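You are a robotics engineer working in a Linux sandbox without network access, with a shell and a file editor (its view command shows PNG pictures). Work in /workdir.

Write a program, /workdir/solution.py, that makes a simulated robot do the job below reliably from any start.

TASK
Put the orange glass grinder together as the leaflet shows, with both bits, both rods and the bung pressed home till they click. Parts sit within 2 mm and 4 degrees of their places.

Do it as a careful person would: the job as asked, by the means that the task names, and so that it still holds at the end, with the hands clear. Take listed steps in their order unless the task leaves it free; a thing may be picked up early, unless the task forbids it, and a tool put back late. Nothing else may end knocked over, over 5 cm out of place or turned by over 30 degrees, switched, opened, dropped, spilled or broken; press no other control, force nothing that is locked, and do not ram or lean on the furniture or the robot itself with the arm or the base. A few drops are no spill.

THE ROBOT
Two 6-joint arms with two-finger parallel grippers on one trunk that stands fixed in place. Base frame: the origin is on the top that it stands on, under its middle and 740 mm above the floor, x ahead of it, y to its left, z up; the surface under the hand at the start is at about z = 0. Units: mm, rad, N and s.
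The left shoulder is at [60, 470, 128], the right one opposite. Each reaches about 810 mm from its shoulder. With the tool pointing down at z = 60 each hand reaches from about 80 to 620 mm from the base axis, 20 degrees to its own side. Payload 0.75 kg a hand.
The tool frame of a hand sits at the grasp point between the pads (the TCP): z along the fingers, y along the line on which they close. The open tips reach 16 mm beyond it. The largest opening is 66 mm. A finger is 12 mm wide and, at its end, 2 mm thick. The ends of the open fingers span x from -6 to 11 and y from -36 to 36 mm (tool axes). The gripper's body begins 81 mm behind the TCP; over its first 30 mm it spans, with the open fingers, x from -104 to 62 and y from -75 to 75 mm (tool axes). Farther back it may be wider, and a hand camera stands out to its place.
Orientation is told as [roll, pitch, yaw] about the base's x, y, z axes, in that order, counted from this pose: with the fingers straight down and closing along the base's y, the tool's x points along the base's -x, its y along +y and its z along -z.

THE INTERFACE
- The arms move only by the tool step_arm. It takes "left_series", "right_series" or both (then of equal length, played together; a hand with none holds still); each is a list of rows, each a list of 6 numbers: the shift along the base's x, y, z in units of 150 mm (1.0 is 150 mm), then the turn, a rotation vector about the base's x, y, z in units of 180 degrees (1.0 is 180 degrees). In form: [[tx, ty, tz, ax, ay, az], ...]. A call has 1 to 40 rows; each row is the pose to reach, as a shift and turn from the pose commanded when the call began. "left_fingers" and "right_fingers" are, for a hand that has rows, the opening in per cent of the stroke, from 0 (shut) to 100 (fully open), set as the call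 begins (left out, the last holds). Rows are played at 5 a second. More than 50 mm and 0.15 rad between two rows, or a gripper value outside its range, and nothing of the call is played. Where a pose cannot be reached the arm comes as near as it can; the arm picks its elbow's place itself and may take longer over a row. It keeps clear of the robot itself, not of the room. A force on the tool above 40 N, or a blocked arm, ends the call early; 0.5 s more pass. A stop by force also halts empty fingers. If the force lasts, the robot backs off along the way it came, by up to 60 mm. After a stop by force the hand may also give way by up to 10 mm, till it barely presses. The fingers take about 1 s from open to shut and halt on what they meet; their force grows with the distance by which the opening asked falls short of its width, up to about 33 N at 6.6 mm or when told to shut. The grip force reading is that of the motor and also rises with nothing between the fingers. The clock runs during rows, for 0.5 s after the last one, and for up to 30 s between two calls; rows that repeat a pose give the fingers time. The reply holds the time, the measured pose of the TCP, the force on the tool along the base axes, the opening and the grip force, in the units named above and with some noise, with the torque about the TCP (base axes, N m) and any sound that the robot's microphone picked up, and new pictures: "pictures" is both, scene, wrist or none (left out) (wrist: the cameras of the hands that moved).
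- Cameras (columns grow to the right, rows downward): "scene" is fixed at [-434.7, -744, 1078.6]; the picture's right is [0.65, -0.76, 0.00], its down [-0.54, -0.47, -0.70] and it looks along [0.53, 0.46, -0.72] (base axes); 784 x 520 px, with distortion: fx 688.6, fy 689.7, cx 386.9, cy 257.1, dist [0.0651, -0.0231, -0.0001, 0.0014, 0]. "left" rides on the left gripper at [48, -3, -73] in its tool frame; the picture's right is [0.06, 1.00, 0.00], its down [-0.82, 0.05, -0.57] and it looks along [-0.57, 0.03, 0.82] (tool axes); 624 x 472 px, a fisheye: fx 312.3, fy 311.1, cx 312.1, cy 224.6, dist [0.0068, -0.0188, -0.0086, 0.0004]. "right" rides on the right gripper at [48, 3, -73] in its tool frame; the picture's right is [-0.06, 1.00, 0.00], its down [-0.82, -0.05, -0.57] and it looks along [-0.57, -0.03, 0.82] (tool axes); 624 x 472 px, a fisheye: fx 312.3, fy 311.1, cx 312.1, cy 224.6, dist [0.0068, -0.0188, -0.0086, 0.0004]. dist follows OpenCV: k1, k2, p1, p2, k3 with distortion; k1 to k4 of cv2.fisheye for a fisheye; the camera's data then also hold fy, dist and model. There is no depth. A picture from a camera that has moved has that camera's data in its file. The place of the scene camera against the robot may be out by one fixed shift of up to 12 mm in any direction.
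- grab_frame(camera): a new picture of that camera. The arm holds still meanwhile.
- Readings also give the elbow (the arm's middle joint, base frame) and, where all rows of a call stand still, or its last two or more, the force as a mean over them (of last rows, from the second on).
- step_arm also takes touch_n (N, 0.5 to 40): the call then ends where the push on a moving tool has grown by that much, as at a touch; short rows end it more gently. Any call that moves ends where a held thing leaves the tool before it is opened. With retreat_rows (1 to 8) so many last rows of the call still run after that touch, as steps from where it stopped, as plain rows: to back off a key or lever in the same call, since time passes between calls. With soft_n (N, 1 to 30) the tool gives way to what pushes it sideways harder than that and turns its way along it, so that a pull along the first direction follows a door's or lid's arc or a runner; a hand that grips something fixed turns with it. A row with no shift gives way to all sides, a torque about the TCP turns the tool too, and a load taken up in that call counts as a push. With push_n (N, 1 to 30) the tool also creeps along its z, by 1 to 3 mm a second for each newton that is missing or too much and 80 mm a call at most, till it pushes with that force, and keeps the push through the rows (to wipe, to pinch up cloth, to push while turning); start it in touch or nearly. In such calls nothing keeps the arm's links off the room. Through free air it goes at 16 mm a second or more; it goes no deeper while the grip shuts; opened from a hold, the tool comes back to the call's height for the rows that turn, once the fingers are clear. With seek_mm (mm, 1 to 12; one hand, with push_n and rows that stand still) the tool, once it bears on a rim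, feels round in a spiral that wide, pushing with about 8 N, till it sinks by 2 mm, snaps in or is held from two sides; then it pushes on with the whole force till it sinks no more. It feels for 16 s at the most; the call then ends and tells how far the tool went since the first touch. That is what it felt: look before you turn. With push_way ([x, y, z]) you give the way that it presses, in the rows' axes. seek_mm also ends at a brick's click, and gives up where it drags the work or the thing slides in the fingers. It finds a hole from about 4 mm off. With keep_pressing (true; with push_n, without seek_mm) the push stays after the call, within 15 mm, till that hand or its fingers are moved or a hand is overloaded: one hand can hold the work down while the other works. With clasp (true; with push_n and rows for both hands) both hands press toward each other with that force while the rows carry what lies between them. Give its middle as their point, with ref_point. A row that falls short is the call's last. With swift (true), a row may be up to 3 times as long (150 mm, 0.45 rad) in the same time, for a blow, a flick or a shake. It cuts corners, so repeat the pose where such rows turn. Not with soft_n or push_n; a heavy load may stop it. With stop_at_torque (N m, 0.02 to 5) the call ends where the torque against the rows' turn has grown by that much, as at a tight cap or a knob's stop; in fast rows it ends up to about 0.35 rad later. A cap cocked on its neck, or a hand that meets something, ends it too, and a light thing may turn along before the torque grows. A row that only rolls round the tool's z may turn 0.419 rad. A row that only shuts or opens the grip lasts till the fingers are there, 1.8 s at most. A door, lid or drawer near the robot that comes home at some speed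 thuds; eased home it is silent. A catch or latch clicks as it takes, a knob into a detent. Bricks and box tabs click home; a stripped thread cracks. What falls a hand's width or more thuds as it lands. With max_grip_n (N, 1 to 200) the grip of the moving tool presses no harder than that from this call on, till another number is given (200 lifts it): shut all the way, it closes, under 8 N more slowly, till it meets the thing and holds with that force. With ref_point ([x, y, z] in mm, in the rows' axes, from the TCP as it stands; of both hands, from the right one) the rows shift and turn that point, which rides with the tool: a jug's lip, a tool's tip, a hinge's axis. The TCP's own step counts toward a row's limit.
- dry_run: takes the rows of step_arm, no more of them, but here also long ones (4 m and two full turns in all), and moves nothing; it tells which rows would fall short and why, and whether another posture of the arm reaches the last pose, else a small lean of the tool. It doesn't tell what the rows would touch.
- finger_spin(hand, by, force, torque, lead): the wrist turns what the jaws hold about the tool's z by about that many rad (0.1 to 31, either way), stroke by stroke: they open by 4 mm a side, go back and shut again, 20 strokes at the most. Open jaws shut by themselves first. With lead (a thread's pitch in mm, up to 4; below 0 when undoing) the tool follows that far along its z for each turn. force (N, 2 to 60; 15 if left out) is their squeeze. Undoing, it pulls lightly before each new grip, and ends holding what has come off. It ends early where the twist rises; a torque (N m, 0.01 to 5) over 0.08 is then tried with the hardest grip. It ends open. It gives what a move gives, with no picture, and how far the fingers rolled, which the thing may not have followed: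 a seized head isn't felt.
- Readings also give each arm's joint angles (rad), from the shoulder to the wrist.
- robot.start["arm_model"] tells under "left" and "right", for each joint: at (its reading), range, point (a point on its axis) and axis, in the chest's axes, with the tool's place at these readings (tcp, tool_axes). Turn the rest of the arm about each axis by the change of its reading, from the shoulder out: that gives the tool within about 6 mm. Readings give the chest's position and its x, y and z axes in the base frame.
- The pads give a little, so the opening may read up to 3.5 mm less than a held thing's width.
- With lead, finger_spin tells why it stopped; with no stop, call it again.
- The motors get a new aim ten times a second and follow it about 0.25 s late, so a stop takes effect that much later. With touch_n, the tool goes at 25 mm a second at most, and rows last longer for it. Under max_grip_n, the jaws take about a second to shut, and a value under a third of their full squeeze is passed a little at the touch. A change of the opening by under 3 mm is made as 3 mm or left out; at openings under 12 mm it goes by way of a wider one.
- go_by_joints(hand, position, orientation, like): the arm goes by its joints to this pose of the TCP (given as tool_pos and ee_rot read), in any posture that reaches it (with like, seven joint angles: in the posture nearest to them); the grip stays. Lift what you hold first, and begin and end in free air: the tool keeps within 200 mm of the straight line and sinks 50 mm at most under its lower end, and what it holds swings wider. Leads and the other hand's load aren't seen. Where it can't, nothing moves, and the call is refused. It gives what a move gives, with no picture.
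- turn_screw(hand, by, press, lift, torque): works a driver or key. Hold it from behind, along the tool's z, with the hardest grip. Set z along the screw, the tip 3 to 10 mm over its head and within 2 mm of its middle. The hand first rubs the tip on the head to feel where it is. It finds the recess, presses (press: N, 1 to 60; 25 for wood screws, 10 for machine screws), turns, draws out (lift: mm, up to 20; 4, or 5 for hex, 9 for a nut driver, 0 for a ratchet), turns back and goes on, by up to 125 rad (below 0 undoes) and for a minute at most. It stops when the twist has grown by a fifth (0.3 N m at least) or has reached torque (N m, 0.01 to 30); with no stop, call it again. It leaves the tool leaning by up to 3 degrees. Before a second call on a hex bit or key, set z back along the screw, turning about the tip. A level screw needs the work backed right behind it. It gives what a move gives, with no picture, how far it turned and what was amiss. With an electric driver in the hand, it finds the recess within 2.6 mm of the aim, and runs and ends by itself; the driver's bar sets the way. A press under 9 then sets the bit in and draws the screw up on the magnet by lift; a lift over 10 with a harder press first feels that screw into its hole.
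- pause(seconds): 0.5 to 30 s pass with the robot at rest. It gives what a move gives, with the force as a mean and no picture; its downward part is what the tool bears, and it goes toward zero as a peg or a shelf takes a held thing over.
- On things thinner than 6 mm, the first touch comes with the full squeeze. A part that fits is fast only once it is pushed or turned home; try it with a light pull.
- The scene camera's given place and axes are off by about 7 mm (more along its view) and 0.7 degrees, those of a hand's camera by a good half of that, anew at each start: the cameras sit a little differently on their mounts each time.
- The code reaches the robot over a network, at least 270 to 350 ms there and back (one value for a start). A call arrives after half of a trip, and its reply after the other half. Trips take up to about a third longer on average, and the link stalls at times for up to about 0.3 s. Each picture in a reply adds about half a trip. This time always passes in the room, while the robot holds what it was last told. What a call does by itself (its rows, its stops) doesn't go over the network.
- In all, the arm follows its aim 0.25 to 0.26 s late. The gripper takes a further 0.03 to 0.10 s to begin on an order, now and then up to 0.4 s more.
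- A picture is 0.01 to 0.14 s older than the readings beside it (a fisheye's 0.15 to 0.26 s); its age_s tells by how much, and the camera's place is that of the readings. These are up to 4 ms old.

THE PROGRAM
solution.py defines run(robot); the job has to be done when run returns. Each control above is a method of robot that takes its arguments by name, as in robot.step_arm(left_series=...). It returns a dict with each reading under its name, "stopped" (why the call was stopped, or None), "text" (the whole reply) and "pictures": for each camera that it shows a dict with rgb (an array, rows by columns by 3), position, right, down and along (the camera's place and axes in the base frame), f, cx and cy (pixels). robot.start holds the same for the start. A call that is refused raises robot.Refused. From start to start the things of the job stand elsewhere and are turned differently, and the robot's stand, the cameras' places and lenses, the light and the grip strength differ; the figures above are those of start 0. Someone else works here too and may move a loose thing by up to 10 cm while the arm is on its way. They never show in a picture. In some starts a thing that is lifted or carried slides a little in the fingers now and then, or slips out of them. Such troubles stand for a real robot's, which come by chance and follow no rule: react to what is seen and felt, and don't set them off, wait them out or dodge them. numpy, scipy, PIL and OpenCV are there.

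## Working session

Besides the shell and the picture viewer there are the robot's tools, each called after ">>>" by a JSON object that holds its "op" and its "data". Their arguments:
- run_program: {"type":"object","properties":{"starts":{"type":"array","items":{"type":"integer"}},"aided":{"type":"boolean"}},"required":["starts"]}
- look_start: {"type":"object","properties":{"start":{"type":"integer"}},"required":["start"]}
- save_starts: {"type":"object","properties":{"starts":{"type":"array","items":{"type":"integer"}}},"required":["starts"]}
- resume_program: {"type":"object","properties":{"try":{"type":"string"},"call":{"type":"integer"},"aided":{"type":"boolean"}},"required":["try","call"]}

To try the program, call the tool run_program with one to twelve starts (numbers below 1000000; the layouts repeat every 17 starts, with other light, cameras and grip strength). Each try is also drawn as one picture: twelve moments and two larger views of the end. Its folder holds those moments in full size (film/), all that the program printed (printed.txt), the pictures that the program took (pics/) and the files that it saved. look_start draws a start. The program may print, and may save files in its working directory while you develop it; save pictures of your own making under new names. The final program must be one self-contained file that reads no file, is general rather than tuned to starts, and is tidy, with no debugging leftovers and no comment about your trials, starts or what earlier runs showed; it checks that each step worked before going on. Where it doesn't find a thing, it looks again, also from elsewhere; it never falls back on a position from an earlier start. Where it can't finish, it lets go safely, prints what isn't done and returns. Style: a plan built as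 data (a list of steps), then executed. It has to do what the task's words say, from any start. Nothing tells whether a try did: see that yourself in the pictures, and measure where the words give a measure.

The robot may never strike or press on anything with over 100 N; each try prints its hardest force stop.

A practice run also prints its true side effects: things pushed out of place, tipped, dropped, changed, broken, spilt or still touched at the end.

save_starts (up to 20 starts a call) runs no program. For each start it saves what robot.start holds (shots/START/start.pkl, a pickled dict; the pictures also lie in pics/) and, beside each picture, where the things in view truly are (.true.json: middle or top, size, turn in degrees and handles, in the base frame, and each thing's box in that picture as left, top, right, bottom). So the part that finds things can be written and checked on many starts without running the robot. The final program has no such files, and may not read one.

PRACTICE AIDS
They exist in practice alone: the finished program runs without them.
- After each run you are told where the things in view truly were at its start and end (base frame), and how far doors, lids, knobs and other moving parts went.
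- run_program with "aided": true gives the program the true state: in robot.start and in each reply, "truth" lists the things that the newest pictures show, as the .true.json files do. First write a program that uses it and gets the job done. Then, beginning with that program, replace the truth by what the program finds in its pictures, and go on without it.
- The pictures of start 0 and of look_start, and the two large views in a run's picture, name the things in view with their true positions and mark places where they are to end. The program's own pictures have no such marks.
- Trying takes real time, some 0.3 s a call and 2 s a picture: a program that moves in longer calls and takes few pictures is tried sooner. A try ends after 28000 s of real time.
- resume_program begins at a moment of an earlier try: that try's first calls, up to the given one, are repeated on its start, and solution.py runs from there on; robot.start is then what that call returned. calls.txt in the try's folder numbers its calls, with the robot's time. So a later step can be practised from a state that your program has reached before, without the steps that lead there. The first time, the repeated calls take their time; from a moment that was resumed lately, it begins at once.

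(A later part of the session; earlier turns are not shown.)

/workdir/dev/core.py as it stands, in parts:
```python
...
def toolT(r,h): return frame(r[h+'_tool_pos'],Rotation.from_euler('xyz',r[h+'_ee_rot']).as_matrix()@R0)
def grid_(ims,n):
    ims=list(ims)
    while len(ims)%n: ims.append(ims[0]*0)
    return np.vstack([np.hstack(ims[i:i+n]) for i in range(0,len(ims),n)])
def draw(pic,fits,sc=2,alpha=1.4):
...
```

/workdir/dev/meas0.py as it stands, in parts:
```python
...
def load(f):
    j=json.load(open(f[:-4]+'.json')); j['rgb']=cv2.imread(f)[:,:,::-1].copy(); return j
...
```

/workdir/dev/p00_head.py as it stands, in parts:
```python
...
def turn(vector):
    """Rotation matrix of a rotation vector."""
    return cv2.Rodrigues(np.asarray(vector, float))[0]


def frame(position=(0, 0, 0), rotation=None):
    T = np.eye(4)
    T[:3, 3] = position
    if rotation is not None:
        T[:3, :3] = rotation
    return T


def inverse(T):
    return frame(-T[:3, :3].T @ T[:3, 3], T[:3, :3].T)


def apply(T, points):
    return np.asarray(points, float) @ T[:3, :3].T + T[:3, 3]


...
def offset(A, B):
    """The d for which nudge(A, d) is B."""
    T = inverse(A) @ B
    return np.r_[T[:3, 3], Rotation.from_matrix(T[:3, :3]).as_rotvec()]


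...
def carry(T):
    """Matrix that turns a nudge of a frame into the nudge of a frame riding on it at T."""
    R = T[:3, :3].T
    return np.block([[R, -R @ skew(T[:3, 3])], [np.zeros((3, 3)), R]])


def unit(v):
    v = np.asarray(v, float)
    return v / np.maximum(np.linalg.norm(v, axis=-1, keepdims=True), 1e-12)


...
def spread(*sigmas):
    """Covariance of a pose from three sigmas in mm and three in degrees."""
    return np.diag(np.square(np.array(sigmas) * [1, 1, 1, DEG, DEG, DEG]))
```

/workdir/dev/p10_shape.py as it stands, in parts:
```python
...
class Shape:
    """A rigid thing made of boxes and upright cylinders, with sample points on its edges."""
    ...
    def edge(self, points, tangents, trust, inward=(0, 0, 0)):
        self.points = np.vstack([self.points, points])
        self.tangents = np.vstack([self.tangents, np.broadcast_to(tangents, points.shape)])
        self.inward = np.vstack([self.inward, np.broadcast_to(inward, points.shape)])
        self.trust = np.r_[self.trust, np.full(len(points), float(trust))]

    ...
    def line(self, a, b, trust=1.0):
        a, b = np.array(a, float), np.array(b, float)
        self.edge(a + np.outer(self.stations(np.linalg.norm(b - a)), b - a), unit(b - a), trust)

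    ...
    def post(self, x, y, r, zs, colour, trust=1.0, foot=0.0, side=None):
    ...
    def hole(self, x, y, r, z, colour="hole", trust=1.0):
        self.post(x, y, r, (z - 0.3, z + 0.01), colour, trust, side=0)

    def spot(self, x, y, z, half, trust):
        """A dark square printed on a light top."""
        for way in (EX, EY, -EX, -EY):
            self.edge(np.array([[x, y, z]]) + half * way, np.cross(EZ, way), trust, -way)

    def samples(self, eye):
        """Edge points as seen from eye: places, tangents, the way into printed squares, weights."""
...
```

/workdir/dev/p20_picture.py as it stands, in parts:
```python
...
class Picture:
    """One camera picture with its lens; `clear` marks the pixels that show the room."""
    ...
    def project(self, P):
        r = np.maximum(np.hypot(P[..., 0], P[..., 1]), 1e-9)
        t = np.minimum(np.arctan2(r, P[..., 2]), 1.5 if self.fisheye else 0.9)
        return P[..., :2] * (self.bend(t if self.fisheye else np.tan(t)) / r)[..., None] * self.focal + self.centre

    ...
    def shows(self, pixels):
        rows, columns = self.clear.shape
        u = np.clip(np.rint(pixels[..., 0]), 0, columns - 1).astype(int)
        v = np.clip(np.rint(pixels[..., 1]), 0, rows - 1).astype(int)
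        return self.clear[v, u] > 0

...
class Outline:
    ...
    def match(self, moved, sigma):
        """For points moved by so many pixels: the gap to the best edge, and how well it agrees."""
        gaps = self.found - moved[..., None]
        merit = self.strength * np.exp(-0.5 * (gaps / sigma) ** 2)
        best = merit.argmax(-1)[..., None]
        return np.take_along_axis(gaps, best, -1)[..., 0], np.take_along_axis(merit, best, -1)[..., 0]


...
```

```bash
cd /workdir/dev; cat > p30_hand.py <<'EOF'

# ------------------------------------------------------------------ the hand as its camera sees it

# Corners of a finger in tool axes, y counted from the pad: tip (two), back, far edge, knuckle, root.
TIP_NEAR, TIP_FAR, BACK, FAR = (7.9, 0.28, 17.17), (-2.03, -0.12, 16.06), (15.81, 20.29, -25), (-25.61, 6.51, -48)
KNUCKLE = [(17.5, 26, -35), (28, 24, -48), (25.5, 27, -55), (17, 30, -73), (10, 30, -90), (-35, 6, -85), (-29, 7, -56)]


def finger_points(corners, side, opening):
    return (np.array(corners, float) + [0, opening / 2, 0]) * [1, side, 1]


def finger_shape(opening):
    shape = Shape(1.0)
    for side in (1, -1):
        for a, b, start, end, n, inward in ((TIP_NEAR, TIP_FAR, 0.2, 0.8, 5, side * EY), (TIP_NEAR, BACK, 0.08, 0.8, 30, -EX),
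                                            (TIP_FAR, FAR, 0.04, 0.85, 40, side * EY)):
            a, b = finger_points([a, b], side, opening)
            shape.edge(a + np.outer(np.linspace(start, end, n), b - a), unit(b - a), 1.0, inward)
    return shape


def mask_fingers(picture, mount, opening):
    """Takes the fingers and the gripper's body out of the picture's clear area."""
    covered = np.zeros_like(picture.clear)
    for side in (1, -1):
        corners = finger_points([FAR, TIP_FAR, TIP_NEAR, BACK] + KNUCKLE + [FAR], side, opening)
        path = np.concatenate([np.linspace(a, b, 8) for a, b in zip(corners, corners[1:])])
        cv2.fillPoly(covered, [np.rint(picture.project(apply(inverse(mount), path))).astype(np.int32)], 1)
    covered[425:] = 1
    picture.clear[cv2.dilate(covered, cv2.getStructuringElement(cv2.MORPH_ELLIPSE, (7, 7))) > 0] = 0

EOF
cat > meas1.py <<'EOF'
from core import *
import sys
NOM={h:frame([47.6,3*s,-73.1],Rotation.from_matrix(np.array([[-.06*s,-.8167,-.574],[.9982,-.049*s,-.0344*s],[0,-.575,.8181]])).as_matrix()) for h,s in(('right',1),('left',-1))}
def base(p):
    s=Shape(4.0);H=p['H']
    s.box((-85,85),(-95,95),(0,H),'orange',foot=.3)
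    for sx in(1,-1):
        s.box((sx*p['l0'],sx*p['l1']),(p['cy']-p['ll'],p['cy']+p['ll']),(H,H+p['lh']),'orange',foot=.5)
        s.box((-p['ll'],p['ll']),(p['cy']+sx*p['l0'],p['cy']+sx*p['l1']),(H,H+p['lh']),'orange',foot=.5)
        s.hole(sx*p['hx'],p['hy'],p['hr'],H)
    s.post(0,p['sy'],p['r1'],(H,H+p['h1']),'steel',foot=.5)
    s.post(0,p['sy'],p['r2'],(H,p['top']),'steel')
    return s
Pbase=dict(H=76,l0=68.5,l1=74.5,cy=-15,ll=15,lh=6,hx=60,hy=80,hr=5.3,sy=5,r1=6,h1=22,r2=4,top=125)
def grid(p):
    s=Shape(3.0);t=p['t'];W=64.5
    s.box((-W,W),(-W,p['y0']),(0,t),'white',foot=.3); s.box((-W,W),(p['y2'],W),(0,t),'white',foot=.3)
    for sx in(1,-1):
        s.box((sx*p['w1'],sx*W),(p['y0'],p['y1']),(0,t),'white',foot=.3); s.box((sx*p['w2'],sx*W),(p['y1'],p['y2']),(0,t),'white',foot=.3)
        s.box((sx*p['f0'],sx*p['f1']),(-p['fl'],p['fl']),(t,p['ft']),'white')
    s.hole(p['hx'],p['hy'],p['hr'],t,'table')
    for i in range(-6,7):
        for j in range(-6,7):
            if (abs(i)<=1 and 1<=j<=5) or (abs(i)==2 and 3<=j<=5) or (3<=i<=5 and -5<=j<=-4): continue
            s.spot(i*p['pitch']+p['ox'],j*p['pitch']+p['oy'],t+.1,p['half'],.5)
    return s
Pgrid=dict(t=8,y0=10,y1=30.5,y2=44,w1=10,w2=13.3,f0=61.5,f1=64.5,fl=45,ft=23,hx=35,hy=-40,hr=6,pitch=9,half=3,ox=0,oy=0)
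def pan(p):
    s=Shape(3.0);W=68;w=p['w'];H=p['H']
    s.box((-W,W),(-W,W),(0,p['fl']),'black',trust=0,foot=.3)
    for sx in(1,-1):
        s.box((sx*w,sx*W),(-W,W),(0,H),'black'); s.box((-W,W),(sx*w,sx*W),(0,H),'black')
        s.box((sx*p['le'],sx*w),(-w,w),(p['fl'],p['lz']),'black',foot=.5)
        s.line((-w,sx*w,p['fl']),(w,sx*w,p['fl']),.5)
    s.post(0,p['ty'],p['tr'],(0,p['th']),'black'); s.hole(0,p['ty'],p['ti'],p['th'])
    return s
Ppan=dict(w=65,H=26,fl=3,le=60,lz=18,ty=20,tr=9,ti=6.7,th=14)
def stand(p):
    s=Shape(3.0);H=p['H']
    s.box((-170,170),(-30,30),(0,H),'wood',foot=.3); s.hole(p['hx'],0,p['hr'],H)
    for x in(p['r1'],p['r2']):
        s.post(x,0,p['cr'],(H,H+p['ch']),'black',foot=1); s.post(x,0,p['rr'],(H,p['rt']),'steel',trust=.3,side=1)
    for sx in(1,-1):
        s.post(p['c']+sx*p['sx'],0,p['sr'],(H,H+p['sh']),'black',foot=1); s.hole(p['c']+sx*p['sx'],0,p['si'],H+p['sh'])
    s.box((p['c']-p['bl'],p['c']+p['bl']),(-p['bw'],p['bw']),(p['b0'],p['b1']),'black',foot=1)
    return s
Pstand=dict(H=18,hx=140,hr=5.3,r1=40,r2=90,cr=8,ch=10,rr=5,rt=78,c=-80,sx=60,sr=9,sh=32,si=5.6,bl=52,bw=3,b0=114,b1=120)
def sets():
    out=[]
    for st,d in((1,'004_start1'),(2,'006_start2'),(13,'006_start13')):
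        S=pickle.load(open(f'../shots/{st}/start.pkl','rb')); M={}
        for h in NOM:
            p=Picture(S['pictures'][h]); M[h]=inverse(Fit(p,finger_shape(66.1),inverse(NOM[h]),spread(3,3,5,.25,.25,.25)).pose)
        th={}
        for c in('scene','left','right'):
            for t in json.load(open(f'../shots/{st}/pics/000_{c}.true.json'))['things']: th[t['name'].split()[-1] if 'bit' not in t['name'] else t['name'].split()[0]]=frame(t['centre'][:2]+[0],turn(EZ*t['yaw']*DEG))
        for tag,h,g,r in pickle.load(open(f'../runs/{d}/log.pkl','rb')):
            p=Picture(g['pictures'][h]); mask_fingers(p,M[h],r[h+'_grip_width'])
            out.append(dict(st=st,h=h,pic=p,r=r,tool=toolT(r,h),M=M[h],th=th,tag=tag))
    return out
def guess(it,name):
    T=inverse(it['tool']@it['M'])@it['th'][name]; A=carry(inverse(it['tool'])@it['th'][name])
    return T,A@spread(6,6,6,2.5,2.5,2)@A.T+spread(1,1,1,.1,.1,.5)
if __name__=='__main__':
    name=sys.argv[1]; build=globals()[name]; P=dict(globals()['P'+name]); P0=dict(P)
    its=[]
    for it in sets():
        T,C=guess(it,name)
        if np.linalg.norm(T[:3,3])>float(sys.argv[2]) or not it['pic'].shows(it['pic'].project(T[:3,3]))and T[2,3]<100: continue
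        up=T[:3,2]
        f=Fit(it['pic'],build(P),T,C,up=up); print(it['st'],it['h'],it['tag'],round(f.score,2),round(f.support),offset(T,f.pose)*[1,1,1,57,57,57])
        if f.score>.35 and f.support>40: it['T']=f.pose; its.append(it)
    its=its[:26]
    keys=list(P)
    for rnd in range(4):
        S=build(P); H=np.zeros((len(keys),)*2); g=np.zeros(len(keys)); fs=[]
        Ss=[build({**P,k:P[k]+1e-4}) for k in keys]
        for it in its:
            f=Fit(it['pic'],S,it['T'],spread(.3,.3,.3,.2,.2,.2),up=it['T'][:3,2]); it['T']=f.pose; o=f.outline; fs.append(f)
            eye=inverse(f.pose)[:3,3]; p0=it['pic'].project(apply(f.pose,S.samples(eye)[0][o.index]))
            Jp=np.array([np.sum((it['pic'].project(apply(f.pose,s.samples(eye)[0][o.index]))-p0)*o.normals,1)/1e-4 for s in Ss]).T
            gap,mer=o.match(np.sum((p0-o.pixels)*o.normals,1),2 if rnd<2 else 1); w=o.weight*mer/.3**2
            J=o.slopes; A=(J.T*w)@J+1e-6*np.eye(6); B=(J.T*w)@Jp
            H+=(Jp.T*w)@Jp-B.T@np.linalg.solve(A,B); g+=Jp.T@(w*gap)-B.T@np.linalg.solve(A,J.T@(w*gap))
        d=np.linalg.solve(H+np.eye(len(keys))/4,g); sd=np.sqrt(np.diag(np.linalg.inv(H+np.eye(len(keys))/4)))
        for k,x in zip(keys,d): P[k]+=x
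        print(np.mean([f.score for f in fs]).round(3),' '.join(f'{k}={P[k]:.2f}({s:.2f})' for k,s in zip(keys,sd)))
    cv2.imwrite('../tmp/a.png',grid_([draw(it['pic'],[f],1.3) for it,f in list(zip(its,fs))[:4]],2))
EOF
export OMP_NUM_THREADS=1; time python3 meas1.py base 330
```

```text
1 right base 0.55 166 [ 3.1   2.13 -6.4   0.07 -0.93  1.74]
1 right base 0.57 153 [ 3.35  1.49 -6.04 -0.03 -0.78  1.76]
1 right base 0.51 179 [ 2.47  0.94 -7.44  0.46 -0.14  1.34]
1 right sponge 0.5 37 [10.59 -6.12 -3.92 -2.3  -3.03  2.89]
1 right sponge 0.48 101 [ 4.97 -0.33 -5.94  0.29  0.21  1.29]
1 right small 0.69 13 [ 7.58 -0.83  3.75 -0.63 -0.22  1.47]
1 left bung 0.44 34 [  9.04   7.52 -10.3    0.46  -0.96  -1.77]
2 right base 0.56 154 [ 6.76 -8.39 -1.64 -3.23  0.18 -1.  ]
2 right base 0.54 160 [ 5.58 -7.9  -0.58 -3.39  0.12 -1.06]
2 right base 0.57 182 [ 8.85 -5.4  -6.42 -3.19 -0.29 -1.47]
2 right base 0.49 150 [11.78  3.15 -9.76 -2.73 -0.35 -2.33]
2 right base 0.55 145 [ 4.23 -9.45 -0.27 -3.1   0.54 -0.9 ]
2 right base 0.47 145 [  4.42 -10.59   0.31  -3.29   0.56  -0.71]
2 right base 0.48 151 [ 5.04 -7.5   1.79 -3.15  0.54  0.02]
2 right base 0.47 142 [-1.09 -6.14  8.91 -2.71  1.43 -0.42]
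2 right base 0.54 156 [ 2.98 -7.72 -0.15 -3.32  0.49 -1.01]
2 right base 0.61 163 [ 7.43 -8.94 -1.85 -3.23  0.38 -0.82]
2 right base 0.56 180 [11.95 -6.83 -6.12 -3.1  -0.26 -1.45]
2 right base 0.56 161 [ 6.66 -7.3  -1.33 -3.15  0.23 -1.03]
2 left base 0.58 173 [-2.82  7.01 -4.58  1.7   0.95  2.  ]
2 left base 0.63 174 [-5.    5.9  -6.58  1.2   1.3   2.47]
2 left base 0.55 166 [-2.23  7.14 -5.31  1.78  0.97  1.83]
2 left base 0.57 177 [ 1.16  5.79 -3.62  0.68  0.1   1.19]
2 left base 0.52 163 [ 6.09  2.06 -1.54  0.22 -0.83  0.44]
2 left base 0.56 154 [-1.63  7.26 -5.69  1.79  0.94  2.  ]
2 left base 0.48 136 [-1.1   5.94 -6.35  1.55  0.91  2.13]
2 left base 0.48 141 [-0.59  4.39 -7.16  2.37  0.81  2.56]
2 left base 0.48 143 [-0.62  4.27 -6.78  2.39  1.01  2.41]
2 left base 0.52 155 [-4.33  4.74 -8.18  0.67  1.34  1.32]
2 left base 0.55 149 [-2.25  6.01 -4.72  1.45  0.5   2.17]
2 left base 0.56 166 [ 0.93  5.14 -2.22  1.4  -0.5   1.78]
2 left base 0.61 158 [-3.04  4.24 -4.06  1.22  0.14  2.52]
2 left base 0.58 178 [-2.56  6.55 -4.69  1.77  0.92  1.99]
13 right base 0.57 152 [  2.6  -16.01  -9.05  -4.47   0.59  -3.  ]
13 right base 0.6 154 [  1.69 -14.44  -6.08  -4.37   0.26  -1.54]
13 right base 0.55 165 [ -0.11 -14.64  -7.07  -4.57   0.88  -3.42]
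13 right base 0.55 169 [  6.54 -15.34 -13.67  -5.38   0.54  -4.57]
13 right base 0.16 49 [ 14.18   1.92 -11.83  -1.29  -0.68  -3.91]
13 right base 0.58 143 [ -0.8  -16.47  -5.79  -4.29   0.76  -3.08]
13 right base 0.51 148 [ -2.19 -15.77  -4.62  -4.07   1.1   -2.09]
13 right base 0.51 148 [ -2.32 -13.96  -4.98  -4.02   0.81  -1.63]
13 right base 0.49 144 [  4.88 -16.81 -10.43  -4.58  -0.81  -1.69]
13 right base 0.53 155 [ -0.78 -12.73  -2.52  -5.2    0.98  -4.64]
13 right base 0.57 163 [  1.75 -16.84  -9.57  -4.45   0.83  -2.14]
13 right base 0.58 176 [  6.91 -18.29 -17.95  -4.84   0.73  -3.51]
13 right base 0.61 173 [ -1.27 -17.04 -11.23  -4.22   0.83  -1.36]
13 right base 0.57 155 [  2.71 -15.65  -8.49  -4.45   0.63  -2.88]
13 left base 0.56 149 [ 10.5  -12.4   -5.56  -1.39  -1.64  -0.99]
13 left base 0.56 168 [ 11.64 -11.93  -4.44  -1.34  -1.73  -0.82]
13 left base 0.55 180 [ 10.09 -13.18  -1.2   -0.87  -1.18  -0.78]
13 left base 0.53 159 [  5.52 -13.94  -2.93  -0.79  -0.45  -0.78]
13 left base 0.52 150 [ 12.36 -11.98  -3.77  -1.05  -2.03  -0.92]
13 left base 0.48 144 [ 12.11 -12.54  -4.25  -1.23  -2.34  -1.  ]
13 left base 0.52 168 [  8.68 -11.85  -7.92  -1.73  -2.21  -1.55]
13 left base 0.5 148 [15.12 -7.03 -1.28 -0.24 -2.99 -0.21]
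13 left base 0.51 157 [13.2  -6.77  0.54 -0.47 -1.85 -0.28]
13 left base 0.59 175 [ 10.13 -13.06  -5.45  -1.68  -1.66  -0.92]
13 left base 0.57 170 [  7.19 -14.49  -7.4   -1.64  -0.97  -1.21]
13 left base 0.55 149 [ 10.63 -12.2   -5.51  -1.42  -1.75  -1.01]
0.535 H=73.96(0.25) l0=69.05(0.01) l1=74.88(0.02) cy=-15.04(0.02) ll=14.97(0.02) lh=5.81(0.02) hx=60.17(0.02) hy=78.50(0.02) hr=5.22(0.01) sy=5.00(0.02) r1=5.90(0.01) h1=21.63(0.04) r2=3.96(0.01) top=123.67(0.26)
0.587 H=71.47(0.21) l0=69.17(0.01) l1=75.46(0.02) cy=-14.99(0.01) ll=14.94(0.02) lh=5.63(0.02) hx=60.23(0.02) hy=78.21(0.02) hr=5.39(0.01) sy=5.05(0.02) r1=5.87(0.01) h1=21.44(0.04) r2=3.96(0.01) top=121.48(0.22)
0.599 H=70.13(0.22) l0=69.15(0.01) l1=75.74(0.02) cy=-15.01(0.01) ll=14.90(0.02) lh=5.72(0.02) hx=60.26(0.02) hy=78.18(0.02) hr=5.40(0.01) sy=5.06(0.02) r1=5.89(0.01) h1=21.34(0.04) r2=3.94(0.01) top=120.09(0.23)
0.608 H=68.30(0.21) l0=69.12(0.01) l1=75.86(0.02) cy=-15.03(0.01) ll=14.90(0.02) lh=5.80(0.02) hx=60.26(0.02) hy=78.18(0.02) hr=5.41(0.01) sy=5.05(0.02) r1=5.89(0.01) h1=21.33(0.04) r2=3.93(0.01) top=118.27(0.22)
real	0m10.519s
user	0m9.796s
sys	0m0.660s
```

```bash
cd /workdir/dev; sed -i "s/s=Shape(4.0);H=p\['H'\]/s=Shape(4.0);H=76/; s/s.box((-85,85),(-95,95),(0,H),'orange',foot=.3)/s.box((-85,85),(-95,95),(p['z0'],H),'orange',foot=.3)/; s/Pbase=dict(H=76,l0=68.5,l1=74.5,cy=-15,ll=15,lh=6,hx=60,hy=80,hr=5.3/Pbase=dict(z0=6,l0=69,l1=76,cy=-15,ll=15,lh=6,hx=60,hy=78,hr=5.3/; s/h1=22,r2=4,top=125/h1=21.5,r2=4,top=126/" meas1.py; export OMP_NUM_THREADS=1;  python3 meas1.py base 330 | tail -2; cp ../tmp/a.png ../tmp/b.png;  python3 meas1.py grid 330 | tail -32; cp ../tmp/a.png ../tmp/c.png; python3 meas1.py pan 330 | tail -22; python3 -c "
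import cv2,numpy as np
a,b,c=[cv2.imread(f'../tmp/{k}.png') for k in 'bca']
cv2.imwrite('../tmp/a.png',np.vstack([a[614:1100],b[:480],c[:480]]))"
```

```text
0.62 z0=8.25(0.12) l0=69.11(0.01) l1=75.92(0.02) cy=-15.02(0.01) ll=14.92(0.02) lh=5.83(0.02) hx=60.26(0.02) hy=78.19(0.02) hr=5.42(0.01) sy=5.09(0.02) r1=5.88(0.01) h1=21.33(0.04) r2=3.96(0.01) top=127.57(0.04)
0.623 z0=8.25(0.12) l0=69.10(0.01) l1=75.93(0.02) cy=-15.02(0.01) ll=14.92(0.02) lh=5.83(0.02) hx=60.26(0.02) hy=78.19(0.02) hr=5.42(0.01) sy=5.09(0.02) r1=5.89(0.01) h1=21.35(0.04) r2=3.95(0.01) top=127.93(0.04)
2 right fing75 0.79 222 [-6.37  8.29  9.35  1.27  4.5  -0.58]
2 right fing50 0.8 224 [-6.17  8.38  8.97  1.28  4.46 -0.65]
2 right fing30 0.8 223 [-6.28  8.28  9.13  1.27  4.49 -0.63]
2 right fing12 0.79 224 [-6.33  8.31  8.88  1.28  4.4  -0.69]
2 right fing0 0.8 224 [-5.99  8.46  8.93  1.26  4.31 -0.75]
2 right base 0.0 0 [0. 0. 0. 0. 0. 0.]
2 right base 0.73 14 [-9.71 -6.32  7.29 -1.6   1.83 -0.35]
2 right base 0.81 67 [-8.95 -6.83 -0.55 -0.42  1.39 -0.46]
2 right part 0.75 380 [ -8.9  -11.27  -2.51  -1.27   3.11  -0.82]
2 right part 0.77 385 [-10.28  -5.48  -4.26   1.16   3.59  -0.87]
2 right part 0.74 376 [-10.63  -5.38   1.54  -0.18   3.17  -1.22]
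2 right part 0.78 400 [-11.71  -2.7    0.96   0.06   3.33  -1.04]
2 right part 0.78 367 [-11.07   5.06  -2.18   2.02   3.32   0.07]
2 left base 0.0 0 [0. 0. 0. 0. 0. 0.]
13 right fing100 0.8 176 [-22.54  -4.54  17.15  -4.86   2.26  -4.72]
13 right fing75 0.8 190 [-22.86  -4.39  17.35  -4.88   2.23  -4.73]
13 right fing50 0.79 196 [-22.47  -4.64  17.37  -4.85   2.2   -4.65]
13 right fing30 0.8 191 [-22.37  -4.51  17.4   -4.82   2.17  -4.69]
13 right fing12 0.8 196 [-22.6   -4.09  17.21  -4.76   2.26  -4.75]
13 right fing0 0.8 200 [-22.57  -4.02  17.15  -4.77   2.23  -4.74]
13 right base 0.04 1 [-0.22  2.44  2.55  0.52 -0.09  0.11]
13 right base 0.77 133 [ 26.17 -16.75 -12.67  -1.82  -2.11  -4.01]
13 right part 0.79 398 [ 14.   -17.14  -4.66  -4.15  -2.13  -4.6 ]
13 right part 0.77 433 [  6.12 -16.95  -0.81  -4.31  -1.05  -4.77]
13 right part 0.73 394 [  7.26 -17.18  -1.51  -3.69  -0.91  -4.54]
13 right part 0.74 403 [  1.57 -18.95   1.72  -4.4   -0.5   -4.88]
13 right part 0.78 377 [ -2.25 -15.99   6.04  -5.39  -0.68  -4.37]
13 left base 0.76 95 [19.24 -4.88  4.04  1.17 -0.24 -1.08]
0.786 t=6.61(0.06) y0=9.47(0.03) y1=30.45(0.04) y2=44.39(0.02) w1=10.36(0.02) w2=13.43(0.02) f0=60.81(0.02) f1=64.01(0.01) fl=45.03(0.03) ft=21.15(0.07) hx=35.80(0.02) hy=-40.16(0.02) hr=5.71(0.01) pitch=9.03(0.00) half=2.94(0.00) ox=-0.15(0.01) oy=-0.01(0.01)
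0.815 t=6.34(0.06) y0=9.46(0.03) y1=30.44(0.04) y2=44.42(0.02) w1=10.38(0.02) w2=13.43(0.02) f0=60.35(0.02) f1=63.60(0.01) fl=45.00(0.03) ft=21.42(0.06) hx=35.91(0.02) hy=-40.15(0.02) hr=5.73(0.01) pitch=9.03(0.00) half=2.94(0.00) ox=-0.11(0.01) oy=-0.02(0.01)
0.836 t=6.39(0.06) y0=9.57(0.03) y1=30.49(0.04) y2=44.48(0.02) w1=10.41(0.02) w2=13.41(0.02) f0=59.85(0.02) f1=63.14(0.02) fl=44.91(0.03) ft=22.02(0.06) hx=36.05(0.02) hy=-40.08(0.02) hr=5.75(0.01) pitch=9.02(0.00) half=2.94(0.00) ox=-0.02(0.01) oy=-0.01(0.01)
0.852 t=6.32(0.06) y0=9.57(0.03) y1=30.47(0.04) y2=44.54(0.02) w1=10.40(0.02) w2=13.39(0.02) f0=59.74(0.02) f1=63.02(0.01) fl=44.89(0.03) ft=22.07(0.06) hx=36.04(0.02) hy=-40.07(0.02) hr=5.74(0.01) pitch=9.02(0.00) half=2.94(0.00) ox=-0.02(0.01) oy=-0.02(0.01)
1 left pan 0.68 397 [ 6.85 -9.46 -2.75 -0.78 -2.52 -0.71]
1 left pan 0.51 233 [  0.05 -17.58   6.4   -1.98  -0.61  -1.93]
2 left part 0.6 308 [-4.15 10.83  0.08  1.7   0.5   1.58]
2 left part 0.6 274 [-4.74 10.68 -0.56  2.18  1.58  1.71]
2 left part 0.67 375 [-5.46 10.5  -0.58  2.73  1.55  1.09]
2 left part 0.59 275 [-5.16  8.89 -1.43  1.1   2.01  1.24]
2 left part 0.58 237 [-9.48  5.49 -4.23  0.3   1.56  1.73]
13 left part 0.51 289 [  5.31 -21.47  -2.17  -1.19  -0.64  -1.39]
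13 left part 0.46 217 [  9.05 -19.72  -5.93  -0.78  -0.77  -1.44]
13 left part 0.63 349 [ 11.62 -18.48  -0.31  -1.85  -1.49  -0.78]
13 left part 0.62 294 [  8.04 -20.9    2.7   -2.31  -0.46  -1.55]
13 left part 0.61 272 [ -5.63 -20.73  -2.63  -0.84   1.26  -1.72]
0.588 w=65.57(0.01) H=26.64(0.20) fl=4.78(0.21) le=59.58(0.01) lz=19.48(0.20) ty=20.23(0.02) tr=9.31(0.02) ti=6.79(0.02) th=16.40(0.21)
0.64 w=65.85(0.01) H=26.82(0.20) fl=5.10(0.20) le=59.72(0.01) lz=19.77(0.20) ty=20.36(0.02) tr=9.55(0.02) ti=6.81(0.02) th=17.21(0.21)
0.645 w=65.65(0.01) H=26.69(0.21) fl=5.03(0.21) le=59.55(0.01) lz=19.63(0.21) ty=20.39(0.02) tr=9.60(0.02) ti=6.79(0.02) th=17.10(0.21)
0.653 w=65.56(0.01) H=26.64(0.21) fl=4.98(0.21) le=59.48(0.01) lz=19.56(0.21) ty=20.36(0.02) tr=9.60(0.02) ti=6.78(0.02) th=17.04(0.22)
```

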